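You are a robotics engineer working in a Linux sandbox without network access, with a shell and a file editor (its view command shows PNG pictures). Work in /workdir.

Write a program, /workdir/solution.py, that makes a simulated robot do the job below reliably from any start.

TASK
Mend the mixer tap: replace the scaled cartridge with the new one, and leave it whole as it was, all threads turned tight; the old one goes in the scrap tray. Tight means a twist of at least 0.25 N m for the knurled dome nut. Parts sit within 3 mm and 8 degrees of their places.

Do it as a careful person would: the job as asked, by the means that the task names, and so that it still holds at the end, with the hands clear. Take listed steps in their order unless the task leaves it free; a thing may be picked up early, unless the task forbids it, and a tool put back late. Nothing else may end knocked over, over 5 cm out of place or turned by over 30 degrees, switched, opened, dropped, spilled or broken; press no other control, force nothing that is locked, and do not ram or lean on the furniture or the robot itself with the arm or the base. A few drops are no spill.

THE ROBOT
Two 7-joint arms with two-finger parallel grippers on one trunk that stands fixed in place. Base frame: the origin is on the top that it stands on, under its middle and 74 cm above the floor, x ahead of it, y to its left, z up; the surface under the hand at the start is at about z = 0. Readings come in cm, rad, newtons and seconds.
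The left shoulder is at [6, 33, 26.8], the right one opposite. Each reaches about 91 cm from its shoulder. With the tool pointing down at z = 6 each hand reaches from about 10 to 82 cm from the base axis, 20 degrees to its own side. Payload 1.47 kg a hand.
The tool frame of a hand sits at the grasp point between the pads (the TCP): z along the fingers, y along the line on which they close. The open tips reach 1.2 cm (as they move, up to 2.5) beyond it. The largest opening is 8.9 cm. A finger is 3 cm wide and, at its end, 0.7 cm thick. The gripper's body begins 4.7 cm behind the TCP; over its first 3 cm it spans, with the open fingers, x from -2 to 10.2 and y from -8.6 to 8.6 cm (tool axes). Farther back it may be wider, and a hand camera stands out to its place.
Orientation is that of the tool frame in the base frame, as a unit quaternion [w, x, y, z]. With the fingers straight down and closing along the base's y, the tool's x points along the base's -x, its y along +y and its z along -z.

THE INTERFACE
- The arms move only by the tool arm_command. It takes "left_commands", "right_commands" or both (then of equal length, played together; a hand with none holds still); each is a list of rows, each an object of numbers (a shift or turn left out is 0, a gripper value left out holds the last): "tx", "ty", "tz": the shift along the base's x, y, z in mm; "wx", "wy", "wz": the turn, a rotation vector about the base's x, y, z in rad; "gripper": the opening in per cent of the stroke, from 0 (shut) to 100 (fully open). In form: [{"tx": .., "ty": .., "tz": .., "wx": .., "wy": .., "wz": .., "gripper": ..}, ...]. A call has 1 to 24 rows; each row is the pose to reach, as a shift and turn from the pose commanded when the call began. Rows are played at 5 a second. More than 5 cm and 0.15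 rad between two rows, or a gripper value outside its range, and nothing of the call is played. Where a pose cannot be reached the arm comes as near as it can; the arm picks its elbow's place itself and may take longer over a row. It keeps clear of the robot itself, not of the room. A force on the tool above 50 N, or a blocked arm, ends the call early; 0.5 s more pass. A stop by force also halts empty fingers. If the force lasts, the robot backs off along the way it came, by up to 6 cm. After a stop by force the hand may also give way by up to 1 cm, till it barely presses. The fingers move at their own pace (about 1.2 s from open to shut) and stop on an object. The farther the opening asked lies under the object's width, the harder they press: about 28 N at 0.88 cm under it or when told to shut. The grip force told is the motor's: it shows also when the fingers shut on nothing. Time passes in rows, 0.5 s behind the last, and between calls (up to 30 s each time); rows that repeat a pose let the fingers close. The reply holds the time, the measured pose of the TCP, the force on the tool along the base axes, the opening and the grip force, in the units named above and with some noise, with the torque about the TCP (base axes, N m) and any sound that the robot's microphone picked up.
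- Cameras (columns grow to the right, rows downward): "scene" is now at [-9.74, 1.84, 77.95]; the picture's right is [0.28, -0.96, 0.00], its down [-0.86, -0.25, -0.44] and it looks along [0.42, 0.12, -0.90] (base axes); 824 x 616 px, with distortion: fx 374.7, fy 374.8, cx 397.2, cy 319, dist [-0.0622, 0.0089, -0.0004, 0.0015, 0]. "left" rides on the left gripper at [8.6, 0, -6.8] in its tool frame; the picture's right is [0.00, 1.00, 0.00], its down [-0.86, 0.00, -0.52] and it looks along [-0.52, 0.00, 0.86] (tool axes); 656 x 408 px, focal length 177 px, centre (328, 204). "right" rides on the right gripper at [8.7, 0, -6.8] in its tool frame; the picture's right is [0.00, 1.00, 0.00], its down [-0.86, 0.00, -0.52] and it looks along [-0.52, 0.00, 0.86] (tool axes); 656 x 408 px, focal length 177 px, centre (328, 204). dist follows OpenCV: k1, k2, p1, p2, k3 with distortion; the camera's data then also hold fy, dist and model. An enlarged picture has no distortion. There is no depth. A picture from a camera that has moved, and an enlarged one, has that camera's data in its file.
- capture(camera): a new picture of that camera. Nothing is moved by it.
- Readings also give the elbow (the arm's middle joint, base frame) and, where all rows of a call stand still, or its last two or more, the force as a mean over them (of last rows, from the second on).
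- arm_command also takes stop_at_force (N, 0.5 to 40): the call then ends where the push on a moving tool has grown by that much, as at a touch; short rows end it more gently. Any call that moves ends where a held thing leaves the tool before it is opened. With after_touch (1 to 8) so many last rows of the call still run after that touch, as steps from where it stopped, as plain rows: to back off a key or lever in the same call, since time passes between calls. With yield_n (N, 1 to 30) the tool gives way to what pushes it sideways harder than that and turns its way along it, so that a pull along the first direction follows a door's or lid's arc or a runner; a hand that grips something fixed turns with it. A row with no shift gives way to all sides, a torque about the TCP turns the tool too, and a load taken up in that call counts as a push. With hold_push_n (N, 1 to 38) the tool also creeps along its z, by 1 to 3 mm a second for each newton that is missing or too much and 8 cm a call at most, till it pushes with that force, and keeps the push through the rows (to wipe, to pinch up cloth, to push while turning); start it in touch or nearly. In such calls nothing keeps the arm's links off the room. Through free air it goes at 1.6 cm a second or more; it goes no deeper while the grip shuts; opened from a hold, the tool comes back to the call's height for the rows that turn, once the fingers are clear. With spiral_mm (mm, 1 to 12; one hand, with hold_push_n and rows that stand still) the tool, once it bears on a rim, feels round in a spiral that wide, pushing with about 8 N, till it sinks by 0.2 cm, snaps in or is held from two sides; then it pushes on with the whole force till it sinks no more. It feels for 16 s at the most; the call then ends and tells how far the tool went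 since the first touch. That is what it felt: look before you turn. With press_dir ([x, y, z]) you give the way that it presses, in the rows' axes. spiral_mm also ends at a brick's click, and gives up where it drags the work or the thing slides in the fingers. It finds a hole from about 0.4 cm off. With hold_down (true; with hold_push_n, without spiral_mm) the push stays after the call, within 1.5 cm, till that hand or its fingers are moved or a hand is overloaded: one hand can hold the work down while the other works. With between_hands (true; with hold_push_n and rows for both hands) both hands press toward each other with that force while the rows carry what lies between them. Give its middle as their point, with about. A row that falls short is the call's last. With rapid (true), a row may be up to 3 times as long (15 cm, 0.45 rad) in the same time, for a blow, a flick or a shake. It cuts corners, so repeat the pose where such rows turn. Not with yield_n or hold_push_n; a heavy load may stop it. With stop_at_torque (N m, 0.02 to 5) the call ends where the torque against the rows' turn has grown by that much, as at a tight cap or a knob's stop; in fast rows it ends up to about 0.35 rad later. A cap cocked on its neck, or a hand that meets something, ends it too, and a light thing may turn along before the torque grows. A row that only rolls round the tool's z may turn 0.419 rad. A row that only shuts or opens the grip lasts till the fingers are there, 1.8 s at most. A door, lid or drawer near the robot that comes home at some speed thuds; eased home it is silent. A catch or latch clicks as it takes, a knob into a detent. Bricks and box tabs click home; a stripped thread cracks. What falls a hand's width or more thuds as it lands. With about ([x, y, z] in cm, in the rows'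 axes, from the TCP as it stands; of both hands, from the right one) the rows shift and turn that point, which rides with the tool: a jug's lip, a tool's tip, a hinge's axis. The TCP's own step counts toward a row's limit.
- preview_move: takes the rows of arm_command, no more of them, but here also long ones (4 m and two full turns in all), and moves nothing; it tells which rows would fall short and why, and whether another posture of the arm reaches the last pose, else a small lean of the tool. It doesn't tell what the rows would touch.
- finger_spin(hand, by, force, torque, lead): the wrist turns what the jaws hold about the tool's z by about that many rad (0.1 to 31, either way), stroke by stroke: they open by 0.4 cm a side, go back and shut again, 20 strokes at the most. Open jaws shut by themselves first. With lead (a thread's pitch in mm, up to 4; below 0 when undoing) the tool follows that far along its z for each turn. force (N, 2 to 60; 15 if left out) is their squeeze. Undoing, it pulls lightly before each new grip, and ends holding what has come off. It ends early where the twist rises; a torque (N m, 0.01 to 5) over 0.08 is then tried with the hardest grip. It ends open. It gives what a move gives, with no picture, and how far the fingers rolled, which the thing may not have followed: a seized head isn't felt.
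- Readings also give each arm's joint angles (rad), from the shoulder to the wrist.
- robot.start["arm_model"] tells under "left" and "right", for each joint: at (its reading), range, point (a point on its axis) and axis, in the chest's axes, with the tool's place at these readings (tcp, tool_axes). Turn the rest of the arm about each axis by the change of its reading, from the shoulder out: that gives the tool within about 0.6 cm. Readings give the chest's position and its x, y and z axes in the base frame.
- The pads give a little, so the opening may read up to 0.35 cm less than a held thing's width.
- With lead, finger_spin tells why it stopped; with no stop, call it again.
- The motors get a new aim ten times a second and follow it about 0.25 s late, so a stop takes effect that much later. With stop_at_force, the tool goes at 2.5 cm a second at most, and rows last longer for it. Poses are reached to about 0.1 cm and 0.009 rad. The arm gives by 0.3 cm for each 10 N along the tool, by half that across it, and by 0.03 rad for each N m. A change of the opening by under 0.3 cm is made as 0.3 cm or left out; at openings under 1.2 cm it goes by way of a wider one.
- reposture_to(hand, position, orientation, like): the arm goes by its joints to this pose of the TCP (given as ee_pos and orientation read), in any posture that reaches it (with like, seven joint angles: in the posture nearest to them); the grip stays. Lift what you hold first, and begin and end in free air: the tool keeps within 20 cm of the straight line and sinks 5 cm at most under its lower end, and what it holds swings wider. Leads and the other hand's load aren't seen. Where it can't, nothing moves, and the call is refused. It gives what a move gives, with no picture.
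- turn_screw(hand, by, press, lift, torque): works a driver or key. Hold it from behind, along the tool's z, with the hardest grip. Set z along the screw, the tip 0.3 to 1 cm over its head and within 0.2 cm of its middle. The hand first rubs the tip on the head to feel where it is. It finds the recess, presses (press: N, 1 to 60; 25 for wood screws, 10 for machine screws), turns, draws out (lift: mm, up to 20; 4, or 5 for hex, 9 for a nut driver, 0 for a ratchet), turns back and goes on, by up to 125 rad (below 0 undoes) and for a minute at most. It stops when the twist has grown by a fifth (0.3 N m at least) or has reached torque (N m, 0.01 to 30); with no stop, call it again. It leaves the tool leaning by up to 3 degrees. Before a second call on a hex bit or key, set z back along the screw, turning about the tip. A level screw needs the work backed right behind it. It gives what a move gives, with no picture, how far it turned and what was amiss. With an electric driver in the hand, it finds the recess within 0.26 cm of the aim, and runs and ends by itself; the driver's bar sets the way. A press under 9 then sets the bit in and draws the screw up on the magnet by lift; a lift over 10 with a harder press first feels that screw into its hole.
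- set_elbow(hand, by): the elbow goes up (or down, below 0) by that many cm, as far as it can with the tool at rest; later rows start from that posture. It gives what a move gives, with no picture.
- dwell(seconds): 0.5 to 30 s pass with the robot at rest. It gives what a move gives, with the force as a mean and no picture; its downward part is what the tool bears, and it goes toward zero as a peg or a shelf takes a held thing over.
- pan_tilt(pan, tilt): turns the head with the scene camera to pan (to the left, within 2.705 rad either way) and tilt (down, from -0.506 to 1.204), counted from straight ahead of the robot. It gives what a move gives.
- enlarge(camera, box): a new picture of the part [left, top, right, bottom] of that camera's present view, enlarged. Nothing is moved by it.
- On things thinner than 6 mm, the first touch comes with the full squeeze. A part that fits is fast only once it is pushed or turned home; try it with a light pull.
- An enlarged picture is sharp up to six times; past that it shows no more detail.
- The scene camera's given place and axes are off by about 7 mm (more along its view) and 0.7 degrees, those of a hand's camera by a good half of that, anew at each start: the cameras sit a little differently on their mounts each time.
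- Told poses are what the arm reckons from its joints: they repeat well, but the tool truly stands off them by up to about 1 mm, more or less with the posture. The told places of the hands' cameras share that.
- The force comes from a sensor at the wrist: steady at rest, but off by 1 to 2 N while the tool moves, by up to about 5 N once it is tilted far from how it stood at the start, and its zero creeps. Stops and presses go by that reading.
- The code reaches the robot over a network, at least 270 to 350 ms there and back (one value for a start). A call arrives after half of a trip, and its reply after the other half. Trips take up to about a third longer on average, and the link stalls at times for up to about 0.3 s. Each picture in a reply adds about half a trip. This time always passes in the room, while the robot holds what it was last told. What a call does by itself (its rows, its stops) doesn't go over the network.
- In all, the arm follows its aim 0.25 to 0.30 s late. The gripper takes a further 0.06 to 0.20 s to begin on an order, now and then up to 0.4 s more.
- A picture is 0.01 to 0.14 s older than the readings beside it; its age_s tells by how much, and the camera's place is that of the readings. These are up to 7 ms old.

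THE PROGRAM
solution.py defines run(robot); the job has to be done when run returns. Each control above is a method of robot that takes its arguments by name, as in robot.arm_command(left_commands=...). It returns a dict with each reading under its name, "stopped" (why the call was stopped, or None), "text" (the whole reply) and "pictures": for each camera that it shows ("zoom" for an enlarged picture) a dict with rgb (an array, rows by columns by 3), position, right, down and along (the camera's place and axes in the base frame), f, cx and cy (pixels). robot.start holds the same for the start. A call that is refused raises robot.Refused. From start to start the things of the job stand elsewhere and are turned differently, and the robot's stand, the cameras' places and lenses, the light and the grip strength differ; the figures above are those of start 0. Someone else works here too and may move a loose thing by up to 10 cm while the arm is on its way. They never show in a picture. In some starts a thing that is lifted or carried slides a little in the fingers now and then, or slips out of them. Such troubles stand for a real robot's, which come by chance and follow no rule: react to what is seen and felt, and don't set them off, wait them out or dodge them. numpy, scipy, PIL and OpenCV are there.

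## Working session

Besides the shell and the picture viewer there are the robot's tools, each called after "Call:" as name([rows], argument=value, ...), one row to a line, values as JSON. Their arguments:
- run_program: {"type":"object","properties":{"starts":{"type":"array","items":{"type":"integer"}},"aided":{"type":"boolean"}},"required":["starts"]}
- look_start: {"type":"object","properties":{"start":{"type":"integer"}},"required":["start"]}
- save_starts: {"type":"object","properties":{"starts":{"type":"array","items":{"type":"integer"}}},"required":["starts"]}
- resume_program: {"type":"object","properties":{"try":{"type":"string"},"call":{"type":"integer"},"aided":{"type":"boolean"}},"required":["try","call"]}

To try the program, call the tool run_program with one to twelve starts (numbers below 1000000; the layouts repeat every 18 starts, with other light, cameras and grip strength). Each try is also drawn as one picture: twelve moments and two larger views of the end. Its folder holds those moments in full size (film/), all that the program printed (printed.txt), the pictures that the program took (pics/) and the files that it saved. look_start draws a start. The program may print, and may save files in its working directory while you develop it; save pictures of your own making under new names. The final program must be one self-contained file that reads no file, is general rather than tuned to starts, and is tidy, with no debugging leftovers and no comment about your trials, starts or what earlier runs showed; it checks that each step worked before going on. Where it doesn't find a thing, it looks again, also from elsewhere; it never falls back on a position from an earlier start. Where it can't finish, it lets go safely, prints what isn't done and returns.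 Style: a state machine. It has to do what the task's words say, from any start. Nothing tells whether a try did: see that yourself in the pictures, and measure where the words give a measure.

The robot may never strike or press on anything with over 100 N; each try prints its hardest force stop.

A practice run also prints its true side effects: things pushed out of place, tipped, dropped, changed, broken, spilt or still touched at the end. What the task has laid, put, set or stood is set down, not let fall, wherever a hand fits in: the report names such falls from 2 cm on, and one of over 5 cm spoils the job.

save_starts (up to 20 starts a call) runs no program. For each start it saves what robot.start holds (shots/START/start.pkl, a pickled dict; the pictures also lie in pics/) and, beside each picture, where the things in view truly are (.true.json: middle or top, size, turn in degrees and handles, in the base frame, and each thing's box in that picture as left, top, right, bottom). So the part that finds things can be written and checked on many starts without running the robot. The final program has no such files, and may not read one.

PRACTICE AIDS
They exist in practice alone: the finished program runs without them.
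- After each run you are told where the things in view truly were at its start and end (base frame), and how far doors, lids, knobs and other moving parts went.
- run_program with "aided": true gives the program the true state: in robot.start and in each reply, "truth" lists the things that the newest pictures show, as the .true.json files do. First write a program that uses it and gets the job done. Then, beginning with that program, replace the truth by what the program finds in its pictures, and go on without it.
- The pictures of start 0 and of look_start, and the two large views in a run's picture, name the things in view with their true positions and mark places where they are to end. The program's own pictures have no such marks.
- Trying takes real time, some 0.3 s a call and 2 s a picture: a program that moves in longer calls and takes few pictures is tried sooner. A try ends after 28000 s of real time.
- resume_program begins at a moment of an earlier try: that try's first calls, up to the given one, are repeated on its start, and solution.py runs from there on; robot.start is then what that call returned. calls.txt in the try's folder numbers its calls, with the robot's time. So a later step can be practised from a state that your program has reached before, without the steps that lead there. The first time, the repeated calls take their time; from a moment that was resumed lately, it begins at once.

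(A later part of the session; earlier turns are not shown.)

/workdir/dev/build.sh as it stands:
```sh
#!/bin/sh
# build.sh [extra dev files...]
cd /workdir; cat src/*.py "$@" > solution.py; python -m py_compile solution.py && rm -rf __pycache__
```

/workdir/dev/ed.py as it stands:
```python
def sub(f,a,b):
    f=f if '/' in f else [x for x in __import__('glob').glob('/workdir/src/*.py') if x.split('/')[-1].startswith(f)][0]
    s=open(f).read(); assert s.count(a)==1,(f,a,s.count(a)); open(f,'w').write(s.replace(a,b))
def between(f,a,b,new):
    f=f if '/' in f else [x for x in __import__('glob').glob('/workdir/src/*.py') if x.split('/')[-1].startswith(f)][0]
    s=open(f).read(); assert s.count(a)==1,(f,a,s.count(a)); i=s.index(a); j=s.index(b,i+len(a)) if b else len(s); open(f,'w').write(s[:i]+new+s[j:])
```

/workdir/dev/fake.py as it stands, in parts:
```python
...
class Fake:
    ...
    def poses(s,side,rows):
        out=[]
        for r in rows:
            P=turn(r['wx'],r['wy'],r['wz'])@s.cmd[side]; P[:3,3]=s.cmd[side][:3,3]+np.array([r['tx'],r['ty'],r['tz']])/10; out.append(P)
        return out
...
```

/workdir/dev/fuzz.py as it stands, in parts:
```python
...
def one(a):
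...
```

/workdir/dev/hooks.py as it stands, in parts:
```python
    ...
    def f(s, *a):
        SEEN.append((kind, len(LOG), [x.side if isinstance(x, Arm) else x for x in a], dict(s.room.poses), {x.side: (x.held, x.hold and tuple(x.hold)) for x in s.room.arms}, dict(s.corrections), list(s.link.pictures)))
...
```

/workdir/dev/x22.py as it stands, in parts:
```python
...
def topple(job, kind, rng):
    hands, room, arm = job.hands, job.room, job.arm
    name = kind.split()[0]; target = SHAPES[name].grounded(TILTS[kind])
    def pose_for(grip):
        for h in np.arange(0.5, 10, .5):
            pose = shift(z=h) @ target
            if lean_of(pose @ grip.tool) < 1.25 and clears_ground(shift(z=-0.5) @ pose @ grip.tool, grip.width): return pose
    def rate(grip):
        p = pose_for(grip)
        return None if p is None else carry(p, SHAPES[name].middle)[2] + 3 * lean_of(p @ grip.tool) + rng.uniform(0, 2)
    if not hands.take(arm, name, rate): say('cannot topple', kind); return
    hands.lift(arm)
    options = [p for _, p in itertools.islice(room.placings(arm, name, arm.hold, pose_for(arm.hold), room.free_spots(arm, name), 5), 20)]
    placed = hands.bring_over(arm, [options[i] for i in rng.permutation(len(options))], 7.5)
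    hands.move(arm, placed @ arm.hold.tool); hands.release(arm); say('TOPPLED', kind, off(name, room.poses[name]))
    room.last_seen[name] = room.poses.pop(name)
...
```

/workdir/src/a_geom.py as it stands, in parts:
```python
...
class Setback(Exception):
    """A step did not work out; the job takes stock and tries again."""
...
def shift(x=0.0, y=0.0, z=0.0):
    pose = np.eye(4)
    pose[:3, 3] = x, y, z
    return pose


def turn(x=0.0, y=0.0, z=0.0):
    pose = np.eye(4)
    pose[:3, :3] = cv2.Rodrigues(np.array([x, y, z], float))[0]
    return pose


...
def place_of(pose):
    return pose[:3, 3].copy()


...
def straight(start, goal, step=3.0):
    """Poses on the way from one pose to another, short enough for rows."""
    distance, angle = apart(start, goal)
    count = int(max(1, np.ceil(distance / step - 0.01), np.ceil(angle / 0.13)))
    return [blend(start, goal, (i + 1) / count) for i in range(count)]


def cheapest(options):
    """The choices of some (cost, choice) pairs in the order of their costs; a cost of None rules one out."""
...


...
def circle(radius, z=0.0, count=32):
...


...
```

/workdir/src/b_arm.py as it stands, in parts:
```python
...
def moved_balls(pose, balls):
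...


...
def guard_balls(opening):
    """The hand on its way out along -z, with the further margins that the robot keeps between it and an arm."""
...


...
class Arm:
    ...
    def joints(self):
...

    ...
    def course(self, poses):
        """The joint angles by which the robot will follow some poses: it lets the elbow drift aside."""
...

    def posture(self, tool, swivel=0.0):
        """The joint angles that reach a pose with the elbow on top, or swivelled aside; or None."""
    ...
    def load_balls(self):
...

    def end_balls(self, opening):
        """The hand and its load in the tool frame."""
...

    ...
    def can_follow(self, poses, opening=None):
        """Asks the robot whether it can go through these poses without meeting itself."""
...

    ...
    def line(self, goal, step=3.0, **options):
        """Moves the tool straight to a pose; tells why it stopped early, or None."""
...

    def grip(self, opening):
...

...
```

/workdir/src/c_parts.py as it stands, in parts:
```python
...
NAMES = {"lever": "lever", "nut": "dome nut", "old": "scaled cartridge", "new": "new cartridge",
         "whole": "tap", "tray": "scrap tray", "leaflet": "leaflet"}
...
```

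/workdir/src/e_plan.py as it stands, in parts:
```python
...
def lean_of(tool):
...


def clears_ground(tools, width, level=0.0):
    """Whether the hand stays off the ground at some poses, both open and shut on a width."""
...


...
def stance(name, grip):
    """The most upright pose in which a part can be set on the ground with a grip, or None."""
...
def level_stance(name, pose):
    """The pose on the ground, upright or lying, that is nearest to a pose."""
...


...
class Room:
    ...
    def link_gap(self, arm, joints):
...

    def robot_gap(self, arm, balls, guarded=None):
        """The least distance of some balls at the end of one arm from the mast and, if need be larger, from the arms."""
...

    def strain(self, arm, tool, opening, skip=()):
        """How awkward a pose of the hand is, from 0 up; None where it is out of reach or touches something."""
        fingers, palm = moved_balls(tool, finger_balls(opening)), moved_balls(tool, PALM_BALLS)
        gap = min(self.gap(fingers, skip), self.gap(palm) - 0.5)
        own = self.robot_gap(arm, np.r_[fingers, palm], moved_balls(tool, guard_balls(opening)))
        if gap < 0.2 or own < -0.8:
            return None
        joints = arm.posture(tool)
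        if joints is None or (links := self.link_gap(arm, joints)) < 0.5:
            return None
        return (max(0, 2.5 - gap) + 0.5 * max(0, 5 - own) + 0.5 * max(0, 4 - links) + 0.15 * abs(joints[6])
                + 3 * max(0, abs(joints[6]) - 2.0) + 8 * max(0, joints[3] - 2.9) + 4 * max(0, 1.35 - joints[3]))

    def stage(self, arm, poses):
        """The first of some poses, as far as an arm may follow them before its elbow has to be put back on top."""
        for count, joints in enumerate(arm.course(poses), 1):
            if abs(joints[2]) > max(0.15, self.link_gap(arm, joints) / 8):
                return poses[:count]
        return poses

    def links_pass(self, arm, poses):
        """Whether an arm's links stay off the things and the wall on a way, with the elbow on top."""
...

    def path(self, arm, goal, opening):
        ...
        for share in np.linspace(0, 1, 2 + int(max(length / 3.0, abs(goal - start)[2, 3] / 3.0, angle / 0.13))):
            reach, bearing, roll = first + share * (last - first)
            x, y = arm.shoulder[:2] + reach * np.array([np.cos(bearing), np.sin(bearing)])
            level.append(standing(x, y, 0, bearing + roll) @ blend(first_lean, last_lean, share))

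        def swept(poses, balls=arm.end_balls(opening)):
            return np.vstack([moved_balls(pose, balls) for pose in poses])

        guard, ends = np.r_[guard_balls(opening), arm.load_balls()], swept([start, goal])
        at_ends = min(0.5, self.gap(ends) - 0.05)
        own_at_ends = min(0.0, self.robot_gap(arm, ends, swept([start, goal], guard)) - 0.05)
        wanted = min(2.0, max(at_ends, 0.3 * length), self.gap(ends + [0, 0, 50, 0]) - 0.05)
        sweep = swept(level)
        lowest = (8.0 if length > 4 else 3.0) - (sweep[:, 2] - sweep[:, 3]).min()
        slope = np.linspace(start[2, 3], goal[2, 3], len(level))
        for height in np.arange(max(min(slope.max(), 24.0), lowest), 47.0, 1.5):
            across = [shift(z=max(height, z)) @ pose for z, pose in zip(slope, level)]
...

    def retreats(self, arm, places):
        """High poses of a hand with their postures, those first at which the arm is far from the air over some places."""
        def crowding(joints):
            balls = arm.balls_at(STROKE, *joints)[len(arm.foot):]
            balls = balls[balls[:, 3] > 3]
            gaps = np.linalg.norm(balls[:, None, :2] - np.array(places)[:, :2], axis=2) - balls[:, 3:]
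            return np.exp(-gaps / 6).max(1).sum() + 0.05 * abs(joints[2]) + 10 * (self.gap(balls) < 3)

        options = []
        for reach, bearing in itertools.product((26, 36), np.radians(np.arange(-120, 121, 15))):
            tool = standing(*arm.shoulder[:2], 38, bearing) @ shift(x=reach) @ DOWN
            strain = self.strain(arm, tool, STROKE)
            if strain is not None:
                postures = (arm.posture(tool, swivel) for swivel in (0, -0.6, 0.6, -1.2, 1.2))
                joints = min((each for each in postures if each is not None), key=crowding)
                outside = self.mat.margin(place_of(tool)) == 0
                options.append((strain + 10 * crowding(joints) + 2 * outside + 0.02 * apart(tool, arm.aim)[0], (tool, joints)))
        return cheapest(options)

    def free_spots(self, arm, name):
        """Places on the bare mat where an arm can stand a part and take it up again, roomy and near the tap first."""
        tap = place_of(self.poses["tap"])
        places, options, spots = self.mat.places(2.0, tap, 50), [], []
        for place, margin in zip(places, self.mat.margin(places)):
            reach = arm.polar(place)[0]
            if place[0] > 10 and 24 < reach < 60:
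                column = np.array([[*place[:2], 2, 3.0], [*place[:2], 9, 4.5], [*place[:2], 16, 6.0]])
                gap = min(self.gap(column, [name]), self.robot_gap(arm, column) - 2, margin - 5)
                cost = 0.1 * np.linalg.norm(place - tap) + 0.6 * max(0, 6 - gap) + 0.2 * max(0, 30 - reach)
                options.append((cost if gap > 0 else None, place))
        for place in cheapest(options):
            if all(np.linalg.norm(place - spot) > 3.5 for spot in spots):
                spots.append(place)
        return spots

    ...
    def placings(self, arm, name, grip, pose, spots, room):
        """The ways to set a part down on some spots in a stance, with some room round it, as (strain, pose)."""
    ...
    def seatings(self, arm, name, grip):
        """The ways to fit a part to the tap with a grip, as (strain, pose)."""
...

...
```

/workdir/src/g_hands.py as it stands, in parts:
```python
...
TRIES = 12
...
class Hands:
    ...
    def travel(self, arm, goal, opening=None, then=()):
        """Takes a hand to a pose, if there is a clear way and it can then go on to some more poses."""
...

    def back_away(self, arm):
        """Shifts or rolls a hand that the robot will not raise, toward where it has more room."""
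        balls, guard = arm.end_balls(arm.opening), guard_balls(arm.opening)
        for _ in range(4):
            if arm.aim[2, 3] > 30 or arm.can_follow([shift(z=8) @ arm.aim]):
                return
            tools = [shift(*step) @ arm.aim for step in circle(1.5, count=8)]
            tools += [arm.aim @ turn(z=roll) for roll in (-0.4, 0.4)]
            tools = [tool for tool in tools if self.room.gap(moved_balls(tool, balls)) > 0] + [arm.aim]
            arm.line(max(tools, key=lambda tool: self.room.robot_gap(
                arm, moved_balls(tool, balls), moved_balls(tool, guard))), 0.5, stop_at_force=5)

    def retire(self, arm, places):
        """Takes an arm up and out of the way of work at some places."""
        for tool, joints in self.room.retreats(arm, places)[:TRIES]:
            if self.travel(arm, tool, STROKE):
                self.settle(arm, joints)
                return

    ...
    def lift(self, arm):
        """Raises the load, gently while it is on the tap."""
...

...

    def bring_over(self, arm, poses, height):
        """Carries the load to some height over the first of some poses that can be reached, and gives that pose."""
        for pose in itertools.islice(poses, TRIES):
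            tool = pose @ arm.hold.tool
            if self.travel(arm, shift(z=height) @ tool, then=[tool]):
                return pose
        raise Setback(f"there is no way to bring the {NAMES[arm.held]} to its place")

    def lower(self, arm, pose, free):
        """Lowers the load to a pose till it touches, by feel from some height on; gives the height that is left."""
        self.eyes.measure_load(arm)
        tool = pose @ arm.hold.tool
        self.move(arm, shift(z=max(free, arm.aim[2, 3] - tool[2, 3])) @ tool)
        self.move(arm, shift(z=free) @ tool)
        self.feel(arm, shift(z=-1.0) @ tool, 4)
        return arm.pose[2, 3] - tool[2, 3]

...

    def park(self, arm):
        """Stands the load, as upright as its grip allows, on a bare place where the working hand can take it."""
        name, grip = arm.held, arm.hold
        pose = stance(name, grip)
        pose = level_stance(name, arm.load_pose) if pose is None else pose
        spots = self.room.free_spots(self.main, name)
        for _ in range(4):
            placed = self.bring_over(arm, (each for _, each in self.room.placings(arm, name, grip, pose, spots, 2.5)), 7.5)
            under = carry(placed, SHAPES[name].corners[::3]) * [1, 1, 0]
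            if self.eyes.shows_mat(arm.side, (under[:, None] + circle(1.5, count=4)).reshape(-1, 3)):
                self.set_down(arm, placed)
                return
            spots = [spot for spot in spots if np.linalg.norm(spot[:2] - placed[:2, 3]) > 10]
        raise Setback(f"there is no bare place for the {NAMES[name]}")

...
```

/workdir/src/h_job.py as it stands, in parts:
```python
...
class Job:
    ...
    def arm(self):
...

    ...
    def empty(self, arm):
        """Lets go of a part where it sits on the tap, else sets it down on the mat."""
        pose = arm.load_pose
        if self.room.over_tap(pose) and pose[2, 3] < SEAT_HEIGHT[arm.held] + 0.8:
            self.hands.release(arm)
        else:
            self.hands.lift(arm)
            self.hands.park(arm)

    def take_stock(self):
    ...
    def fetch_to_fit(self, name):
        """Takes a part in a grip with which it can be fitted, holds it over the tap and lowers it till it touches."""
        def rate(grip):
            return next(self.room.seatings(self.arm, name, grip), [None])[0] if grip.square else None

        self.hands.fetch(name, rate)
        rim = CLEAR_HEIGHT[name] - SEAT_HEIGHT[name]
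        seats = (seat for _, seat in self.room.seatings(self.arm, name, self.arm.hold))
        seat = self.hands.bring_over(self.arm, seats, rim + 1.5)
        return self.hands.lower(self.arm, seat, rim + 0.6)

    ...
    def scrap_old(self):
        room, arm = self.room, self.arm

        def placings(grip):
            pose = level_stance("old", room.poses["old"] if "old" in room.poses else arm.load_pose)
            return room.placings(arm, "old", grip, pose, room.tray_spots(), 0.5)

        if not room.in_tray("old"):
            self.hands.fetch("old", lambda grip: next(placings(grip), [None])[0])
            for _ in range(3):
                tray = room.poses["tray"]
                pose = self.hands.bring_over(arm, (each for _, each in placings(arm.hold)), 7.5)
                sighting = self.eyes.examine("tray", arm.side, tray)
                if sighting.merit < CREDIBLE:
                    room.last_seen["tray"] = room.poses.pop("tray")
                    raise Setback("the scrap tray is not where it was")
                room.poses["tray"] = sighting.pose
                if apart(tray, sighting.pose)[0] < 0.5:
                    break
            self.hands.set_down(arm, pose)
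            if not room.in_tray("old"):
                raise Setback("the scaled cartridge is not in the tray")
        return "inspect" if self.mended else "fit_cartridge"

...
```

```bash
cd /workdir/dev; python - <<'E'
from ed import *
between('e','''        guard, ends = np.r_[guard_balls''','''    def retreats''','''        ends, sweep = swept([start, goal]), swept(level)
        at_ends = min(0.5, self.gap(ends) - 0.05)
        wanted = min(2.0, max(at_ends, 0.3 * length), self.gap(ends + [0, 0, 50, 0]) - 0.05)
        lowest = (8.0 if length > 4 else 3.0) - (sweep[:, 2] - sweep[:, 3]).min()
        slope = np.linspace(start[2, 3], goal[2, 3], len(level))
        for guard in (np.r_[guard_balls(opening), arm.load_balls()], arm.end_balls(opening)):
            own_at_ends = min(0.0, self.robot_gap(arm, ends, swept([start, goal], guard)) - 0.05)
            for height in np.arange(max(min(slope.max(), 24.0), lowest), 47.0, 1.5):
                across = [shift(z=max(height, z)) @ pose for z, pose in zip(slope, level)]
                sweep = swept(across)
                if self.gap(sweep) > wanted and self.robot_gap(arm, sweep, swept(across, guard)) > own_at_ends:
                    up, down = straight(start, across[0]), straight(across[-1], goal)
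                    clear = self.gap(swept(up + down)) >= at_ends and self.links_pass(arm, up + across + down)
                    return (up + across[1:], down) if clear else None
        return None

''')
sub('e','''        return (max(0, 2.5 - gap) + 0.5 * max(0, 5 - own) + 0.5 * max(0, 4 - links) + 0.15 * abs(joints[6])
                + 3 * max(0, abs(joints[6]) - 2.0) + 8 * max(0, joints[3] - 2.9) + 4 * max(0, 1.35 - joints[3]))
''','''        elbow, wrist, roll = joints[3], joints[5], abs(joints[6])
        excess = np.array([2.5 - gap, 5 - own, 4 - links, elbow - 2.9, 1.35 - elbow, 0.3 - wrist, roll, roll - 2.0])
        return np.maximum(excess, 0) @ [1, 0.5, 0.5, 8, 4, 4, 0.15, 3]
''')
sub('e','''                gap = min(self.gap(column, [name]), self.robot_gap(arm, column) - 2, margin - 5)
''','''                own = self.robot_gap(arm, np.r_[column, [[*place[:2], 34, 8.0]]])
                gap = min(self.gap(column, [name]), own - 2, margin - 5)
''')
between('g','''    def back_away''','''    def retire''','''    def back_away(self, arm):
        """Shifts or rolls a hand that cannot be raised, toward where it has more room."""
        room, balls, guard = self.room, arm.end_balls(arm.opening), guard_balls(arm.opening)

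        def room_over(tool):
            rising = np.vstack([moved_balls(shift(z=rise) @ tool, balls) for rise in (2, 4, 6, 9, 12)])
            return room.gap(rising), room.robot_gap(arm, moved_balls(tool, balls), moved_balls(tool, guard))

        for _ in range(6):
            least = min(0.0, room.gap(moved_balls(arm.aim, balls)) - 0.05)
            if arm.aim[2, 3] > 30 or (room_over(arm.aim)[0] > least and arm.can_follow([shift(z=8) @ arm.aim])):
                return
            tools = [shift(*step) @ arm.aim for step in circle(1.5, count=8)]
            tools += [arm.aim @ turn(z=roll) for roll in (-0.4, 0.4)]
            tools = [tool for tool in tools if room.gap(moved_balls(tool, balls)) > least] + [arm.aim]
            arm.line(max(tools, key=lambda tool: np.minimum(room_over(tool), (0.5, 9)).sum()), 0.5, stop_at_force=5)

''')
between('g','''    def bring_over''','''    def lower''','''    def bring_over(self, arm, options, height):
        """Carries the load to some height over the best of some (strain, pose) within reach; gives that pose."""
        ranked = enumerate(itertools.islice(options, 3 * TRIES))
        for pose in cheapest((strain + 0.1 * rank, pose) for rank, (strain, pose) in ranked)[:TRIES]:
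            tool = pose @ arm.hold.tool
            if self.travel(arm, shift(z=height) @ tool, then=[tool]):
                return pose
        raise Setback(f"there is no way to bring the {NAMES[arm.held]} to its place")

''')
between('g','''        name, grip = arm.held, arm.hold
        pose = stance''','''            under = carry''','''        name, grip = arm.held, arm.hold
        pose = stance(name, grip) if erect else None
        pose = level_stance(name, arm.load_pose) if pose is None else pose
        spots = self.room.free_spots(self.main, name)
        for _ in range(4):
            placed = self.bring_over(arm, self.room.placings(arm, name, grip, pose, spots, 2.5), 7.5)
''')
sub('g','''    def park(self, arm):
        """Stands the load, as upright as its grip allows, on a bare place where the working hand can take it."""''','''    def park(self, arm, erect=True):
        """Sets the load on a bare place where the working hand can take it: as upright as can be, or as it lies."""''')
sub('h','''            self.hands.lift(arm)
            self.hands.park(arm)
''','''            self.hands.lift(arm)
            self.hands.park(arm, erect=False)
''')
sub('h','''        seats = (seat for _, seat in self.room.seatings(self.arm, name, self.arm.hold))
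        seat = self.hands.bring_over(self.arm, seats, rim + 1.5)
''','''        seat = self.hands.bring_over(self.arm, self.room.seatings(self.arm, name, self.arm.hold), rim + 1.5)
''')
sub('h','''bring_over(arm, (each for _, each in placings(arm.hold)), 7.5)''','''bring_over(arm, placings(arm.hold), 7.5)''')
sub('/workdir/dev/x22.py','[options[i] for i in rng.permutation(len(options))]','[(0, options[i]) for i in rng.permutation(len(options))]')
E
(python fake.py 0 1 2 3 4 5 6 7 8 > /tmp/f1.txt 2>&1 &) ; python fake.py 9 10 11 12 13 14 15 16 17 > /tmp/f2.txt 2>&1; sleep 8; cat /tmp/f1.txt /tmp/f2.txt | sed -e 's/idle.*gap/gap/' -e "s/\['The dome nut withstands 0.50 N m.', 'The tap is mended.'\] \[\]/OK/" | cut -c1-230
```

```text
0 right gap 6.0 sim 231s cpu 11s {'short': 0, 'swivel': 0.61, 'moves': 120, 'rep': 11, 'shots': 8, 'puts': 7, 'range1 1.4': -1.6, 'range-1 1.4': -1.6} OK
1 left gap 6.0 sim 259s cpu 10s {'short': 0, 'swivel': 0.52, 'moves': 134, 'rep': 16, 'shots': 8, 'puts': 8, 'range1 5.0': 0.1, 'range-1 5.0': 0.1} OK
2 right gap 6.0 sim 237s cpu 11s {'short': 0, 'swivel': 0.47, 'moves': 120, 'rep': 19, 'shots': 8, 'puts': 7, 'range1 4.8': -0.0, 'range-1 4.8': -0.0} OK
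3 right gap 6.0 sim 244s cpu 10s {'short': 0, 'swivel': 0.77, 'moves': 121, 'rep': 18, 'shots': 8, 'puts': 7, 'range1 5.0': 0.1, 'range-1 5.0': 0.1} OK
4 left gap 6.0 sim 270s cpu 10s {'short': 0, 'swivel': 0.68, 'moves': 134, 'rep': 20, 'shots': 8, 'puts': 8, 'range1 5.0': 0.1, 'range-1 5.0': 0.1} OK
5 right gap 6.0 sim 237s cpu 15s {'short': 0, 'swivel': 0.65, 'moves': 121, 'rep': 17, 'shots': 8, 'puts': 7, 'range1 4.8': -0.0, 'range-1 4.8': -0.0} OK
6 right gap 6.0 sim 248s cpu 9s {'short': 0, 'swivel': 0.59, 'moves': 122, 'rep': 17, 'shots': 8, 'puts': 7, 'range1 5.0': -0.3, 'range-1 5.0': -0.3} OK
7 left gap 6.0 sim 237s cpu 9s {'short': 0, 'swivel': 0.55, 'moves': 121, 'rep': 15, 'shots': 8, 'puts': 7, 'range1 5.0': 0.1, 'range-1 5.0': 0.1} OK
8 left gap 3.7 sim 241s cpu 9s {'short': 0, 'swivel': 0.5, 'moves': 120, 'rep': 18, 'shots': 8, 'puts': 7, 'range1 5.0': 0.1, 'range-1 5.0': 0.1} OK
9 right gap 6.0 sim 234s cpu 8s {'short': 0, 'swivel': 0.63, 'moves': 120, 'rep': 15, 'shots': 8, 'puts': 7, 'range1 5.0': -0.1, 'range-1 5.0': -0.1} OK
10 right gap 6.0 sim 231s cpu 8s {'short': 0, 'swivel': 0.56, 'moves': 120, 'rep': 16, 'shots': 8, 'puts': 7, 'range1 4.8': 0.0, 'range-1 4.8': 0.0} OK
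11 right gap 6.0 sim 231s cpu 8s {'short': 0, 'swivel': 0.65, 'moves': 118, 'rep': 16, 'shots': 8, 'puts': 7, 'range1 5.0': -0.1, 'range-1 5.0': -0.1} OK
12 right gap 6.0 sim 240s cpu 32s {'short': 0, 'swivel': 0.75, 'moves': 120, 'rep': 20, 'shots': 8, 'puts': 7, 'range1 4.8': 0.0, 'range-1 4.8': 0.0} OK
13 right gap 6.0 sim 281s cpu 10s {'short': 0, 'swivel': 0.77, 'moves': 138, 'rep': 21, 'shots': 8, 'puts': 8, 'range1 5.0': -0.3, 'range-1 5.0': -0.3} OK
14 right gap 6.0 sim 270s cpu 10s {'short': 0, 'swivel': 0.72, 'moves': 135, 'rep': 20, 'shots': 8, 'puts': 8, 'range1 5.0': 0.1, 'range-1 5.0': 0.1} OK
15 right gap 2.5 sim 251s cpu 9s {'short': 0, 'swivel': 0.51, 'moves': 121, 'rep': 22, 'shots': 8, 'puts': 7, 'range1 5.0': 0.1, 'range-1 5.0': 0.1} OK
16 right gap 3.1 sim 238s cpu 12s {'short': 0, 'swivel': 0.53, 'moves': 121, 'rep': 18, 'shots': 8, 'puts': 7, 'range1 5.0': -0.1, 'range-1 5.0': -0.1} OK
17 left gap 6.0 sim 241s cpu 8s {'short': 0, 'swivel': 0.63, 'moves': 120, 'rep': 20, 'shots': 8, 'puts': 7, 'range1 5.0': -0.5, 'range-1 5.0': -0.5} OK
```

```bash
cd /workdir/dev; python - <<'E'
from ed import *
sub('g','''        pose = stance(name, grip) if erect else None
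        pose = level_stance(name, arm.load_pose) if pose is None else pose
''','''        upright, level = stance(name, grip), level_stance(name, arm.load_pose)
        keep_level = upright is None or (not erect and clears_ground(level @ grip.tool, grip.width))
        pose = level if keep_level else upright
''')
E
timeout 575 python fuzz.py topple 0 54 2>&1 | cut -c1-420
```

```text
11 L11 FAIL [(('remove_lever', 'lever'), 'tilt', 90, 'tap', array([ 4.4, -0.3]), 'foot', 34.1, 'leaf', 12.9)] gap 5.1 sim 281 cpu 19 puts 5 sw 0.65 short 0 [('the lever slipped out of the fingers.', 1), ('The dome nut withstands 0.50 N m.', 1), ('the lever lies where no hand can take it.', 7), ('setting the lever on; pressing the lever home; the last look', 1)]
25 L7 ok [(('fit_cartridge', 'new'), 'tilt', 90, 'tap', array([ -5.8, -11.5]), 'foot', 21.3, 'leaf', 23.8)] gap -1.7 sim 350 cpu 20 puts 8 sw 0.77 short 0 
28 L10 FAIL [(('fit_cartridge', 'new'), 'tilt', 90, 'tap', array([ 1.7, -5.9]), 'foot', 32.0, 'leaf', 20.4)] gap 6.0 sim 255 cpu 20 puts 3 sw 0.76 short 0 [('the new cartridge slipped out of the fingers.', 1), ('the new cartridge lies where no hand can take it.', 6), ('fitting the new cartridge; setting the dome nut on; tightening the dome nut; setting the lever on; pressing the lever home; the last look', 1)]
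30 L12 FAIL [(('remove_lever', 'lever'), 'tilt', 175, 'tap', array([10.3,  1.3]), 'foot', 40.0, 'leaf', 6.7)] gap 6.0 sim 315 cpu 50 puts 5 sw 0.76 short 0 [('the lever slipped out of the fingers.', 1), ('The dome nut withstands 0.50 N m.', 1), ('the lever lies where no hand can take it.', 7), ('setting the lever on; pressing the lever home; the last look', 1)]
33 L15 FAIL [(('fit_lever', 'lever'), 'tilt', 90, 'tap', array([ 29.8, -21.8]), 'foot', 32.7, 'leaf', 9.2)] gap 2.5 sim 386 cpu 25 puts 10 sw 0.76 short 9 [('The dome nut withstands 0.50 N m.', 1), ('the lever slipped out of the fingers.', 1), ('there is no way to bring the lever to its place.', 5), ('the lever lies where no hand can take it.', 1), ('setting the lever on; pressing the lever home; the last look', 1)]
36 L0 FAIL [(('scrap_old', 'old'), 'tilt', 90, 'tap', array([-1.4, -7.7]), 'foot', 19.0, 'leaf', 17.8)] gap 6.0 sim 214 cpu 46 puts 2 sw 0.61 short 0 [('the scaled cartridge slipped out of the fingers.', 1), ('the scaled cartridge lies where no hand can take it.', 6), ('putting the scaled cartridge in the tray; fitting the new cartridge; setting the dome nut on; tightening the dome nut; setting the lever on; pressing
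42 L6 FAIL [(('remove_lever', 'lever'), 'tilt', 175, 'tap', array([ 6.2, -3.6]), 'foot', 33.5, 'leaf', 13.7)] gap 4.2 sim 288 cpu 38 puts 5 sw 0.6 short 0 [('the lever slipped out of the fingers.', 1), ('The dome nut withstands 0.50 N m.', 1), ('the lever lies where no hand can take it.', 7), ('setting the lever on; pressing the lever home; the last look', 1)]
46 L10 FAIL [(('fit_cartridge', 'new'), 'tilt', 90, 'tap', array([-4.9, -7.7]), 'foot', 31.5, 'leaf', 26.6)] gap 6.0 sim 255 cpu 19 puts 3 sw 0.76 short 0 [('the new cartridge slipped out of the fingers.', 1), ('the new cartridge lies where no hand can take it.', 6), ('fitting the new cartridge; setting the dome nut on; tightening the dome nut; setting the lever on; pressing the lever home; the last look', 1)]
topple 47 of 54
```

```bash
cd /workdir/dev; timeout 575 python fuzz.py moved 100 72 2>&1 | cut -c1-420
```

```text
129 L3 FAIL [('new', array([12.6, 27.8,  0. ]))] gap 6.0 sim 241 cpu 34 puts 3 sw 0.77 short 0 [('the new cartridge lies where no hand can take it.', 7), ('fitting the new cartridge; setting the dome nut on; tightening the dome nut; setting the lever on; pressing the lever home; the last look', 1)]
moved 71 of 72
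```

```bash
cd /workdir/dev; timeout 575 python fuzz.py upright 200 72 2>&1 | cut -c1-420
```

```text
206 L8 FAIL [(('fit_cartridge', 'new'), 'tilt', 0, 'tap', array([ 2.4, -9.1]), 'foot', 29.7, 'leaf', 18.6)] gap 3.7 sim 261 cpu 31 puts 3 sw 0.79 short 0 [('the new cartridge slipped out of the fingers.', 1), ('the new cartridge lies where no hand can take it.', 6), ('fitting the new cartridge; setting the dome nut on; tightening the dome nut; setting the lever on; pressing the lever home; the last look', 1)]
211 L13 FAIL [(('remove_lever', 'lever'), 'tilt', 0, 'tap', array([ 1.3, -4.7]), 'foot', 28.6, 'leaf', 11.1)] gap 3.7 sim 317 cpu 39 puts 6 sw 0.77 short 0 [('the lever slipped out of the fingers.', 1), ('The dome nut withstands 0.50 N m.', 1), ('the lever lies where no hand can take it.', 7), ('setting the lever on; pressing the lever home; the last look', 1)]
218 L2 FAIL [(('fit_cartridge', 'new'), 'tilt', 0, 'tap', array([-2.9, -9.9]), 'foot', 29.4, 'leaf', 24.5)] gap 6.0 sim 260 cpu 33 puts 3 sw 0.76 short 0 [('the new cartridge slipped out of the fingers.', 1), ('the new cartridge lies where no hand can take it.', 6), ('fitting the new cartridge; setting the dome nut on; tightening the dome nut; setting the lever on; pressing the lever home; the last look', 1)]
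256 L4 FAIL [(('scrap_old', 'old'), 'tilt', 0, 'tap', array([-2.5, -8.5]), 'foot', 24.9, 'leaf', 13.9)] gap 6.0 sim 216 cpu 139 puts 2 sw 0.61 short 0 [('the scaled cartridge slipped out of the fingers.', 1), ('the scaled cartridge lies where no hand can take it.', 6), ('putting the scaled cartridge in the tray; fitting the new cartridge; setting the dome nut on; tightening the dome nut; setting the lever on; pressin
```

```bash
cd /workdir/dev; cat > q5.py <<'E'
import fuzz; from fuzz import *
old=Fake.arm_command
def ac(s,**k):
    g=s.mingap; side='left' if k.get('left_commands') else 'right'; j0=np.array(s.now[side+'_joint angles']); p0=s.cmd[side]; r=old(s,**k)
    if s.mingap<min(g,1.0): print('gap',s.mingap,side,len(k[side+'_commands']),place_of(p0),round(np.degrees(lean_of(p0))),j0,'->',place_of(s.cmd[side]),round(np.degrees(lean_of(s.cmd[side]))),np.array(s.now[side+'_joint angles']),[f.name for f in traceback.extract_stack()[-6:-2]],'usual',s.model[side].posture(s.cmd[side]))
    return r
Fake.arm_command=ac
one((sys.argv[1],int(sys.argv[2]),False))
E
python q5.py topple 25 | cut -c1-400
```

```text
gap -1.6510127847004936 right 7 [18.46 -2.68 24.  ] 35 [ 1.49 -0.71  0.02  2.74 -0.68  1.    1.57] -> [ 9.64 -3.23 28.96] 21 [ 1.83 -0.9  -0.16  2.65 -0.42  1.16  0.92] ['retire', 'travel', 'play', 'play'] usual [ 1.6  -0.89  0.    2.66 -0.25  1.1   0.76]
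```

```bash
cd /workdir/dev; python - <<'E'
from ed import *
sub('e','''        for count, joints in enumerate(arm.course(poses), 1):
            if abs(joints[2]) > max(0.15, self.link_gap(arm, joints) / 8):
                return poses[:count]
''','''        for count, joints in enumerate(arm.course(poses)):
            if abs(joints[2]) > max(0.08, self.link_gap(arm, joints) / 8):
                return poses[:max(1, count)]
''')
E
python q5.py topple 25 | cut -c1-400; (python fake.py 0 8 15 > /tmp/f1.txt 2>&1 &) ; python fake.py 16 13 12 > /tmp/f2.txt 2>&1; cat /tmp/f1.txt /tmp/f2.txt | sed -e 's/idle.*gap/gap/' -e "s/\['The dome nut withstands 0.50 N m.', 'The tap is mended.'\] \[\]/OK/" | cut -c1-230; cd /workdir; dev/build.sh dev/hooks.py
```

```text
gap 0.5398472199306186 right 2 [14.57 -2.6  25.34] 29 [ 1.55 -0.82  0.    2.75 -0.51  0.98  1.23] -> [12.06 -2.82 27.15] 25 [ 1.65 -0.87 -0.06  2.71 -0.43  1.05  1.04] ['retire', 'travel', 'play', 'play'] usual [ 1.58 -0.87  0.    2.72 -0.37  1.03  0.99]
gap -0.22226983776751563 right 1 [12.06 -2.82 27.15] 25 [ 1.65 -0.87 -0.06  2.71 -0.43  1.05  1.04] -> [10.84 -3.   28.06] 23 [ 1.7  -0.89 -0.09  2.69 -0.4   1.09  0.95] ['retire', 'travel', 'play', 'play'] usual [ 1.59 -0.89  0.    2.69 -0.31  1.06  0.87]
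gap -0.2700726920212686 right 3 [10.84 -3.   28.06] 23 [ 1.59 -0.89  0.    2.69 -0.31  1.06  0.87] -> [ 7.31 -3.83 30.77] 16 [ 1.73 -0.89 -0.07  2.58 -0.22  1.21  0.63] ['retire', 'travel', 'play', 'play'] usual [ 1.63 -0.88  0.    2.59 -0.15  1.19  0.57]
0 right gap 6.0 sim 231s cpu 12s {'short': 0, 'swivel': 0.61, 'moves': 120, 'rep': 11, 'shots': 8, 'puts': 7, 'range1 1.4': -1.6, 'range-1 1.4': -1.6} OK
8 left gap 3.7 sim 241s cpu 9s {'short': 0, 'swivel': 0.5, 'moves': 120, 'rep': 18, 'shots': 8, 'puts': 7, 'range1 5.0': 0.1, 'range-1 5.0': 0.1} OK
15 right gap 3.4 sim 251s cpu 9s {'short': 0, 'swivel': 0.5, 'moves': 121, 'rep': 22, 'shots': 8, 'puts': 7, 'range1 5.0': 0.1, 'range-1 5.0': 0.1} OK
16 right gap 4.1 sim 238s cpu 11s {'short': 0, 'swivel': 0.53, 'moves': 121, 'rep': 18, 'shots': 8, 'puts': 7, 'range1 5.0': -0.1, 'range-1 5.0': -0.1} OK
13 right gap 6.0 sim 281s cpu 9s {'short': 0, 'swivel': 0.75, 'moves': 138, 'rep': 21, 'shots': 8, 'puts': 8, 'range1 5.0': -0.3, 'range-1 5.0': -0.3} OK
12 right gap 6.0 sim 241s cpu 29s {'short': 0, 'swivel': 0.73, 'moves': 120, 'rep': 21, 'shots': 8, 'puts': 7, 'range1 4.8': 0.0, 'range-1 4.8': 0.0} OK
```

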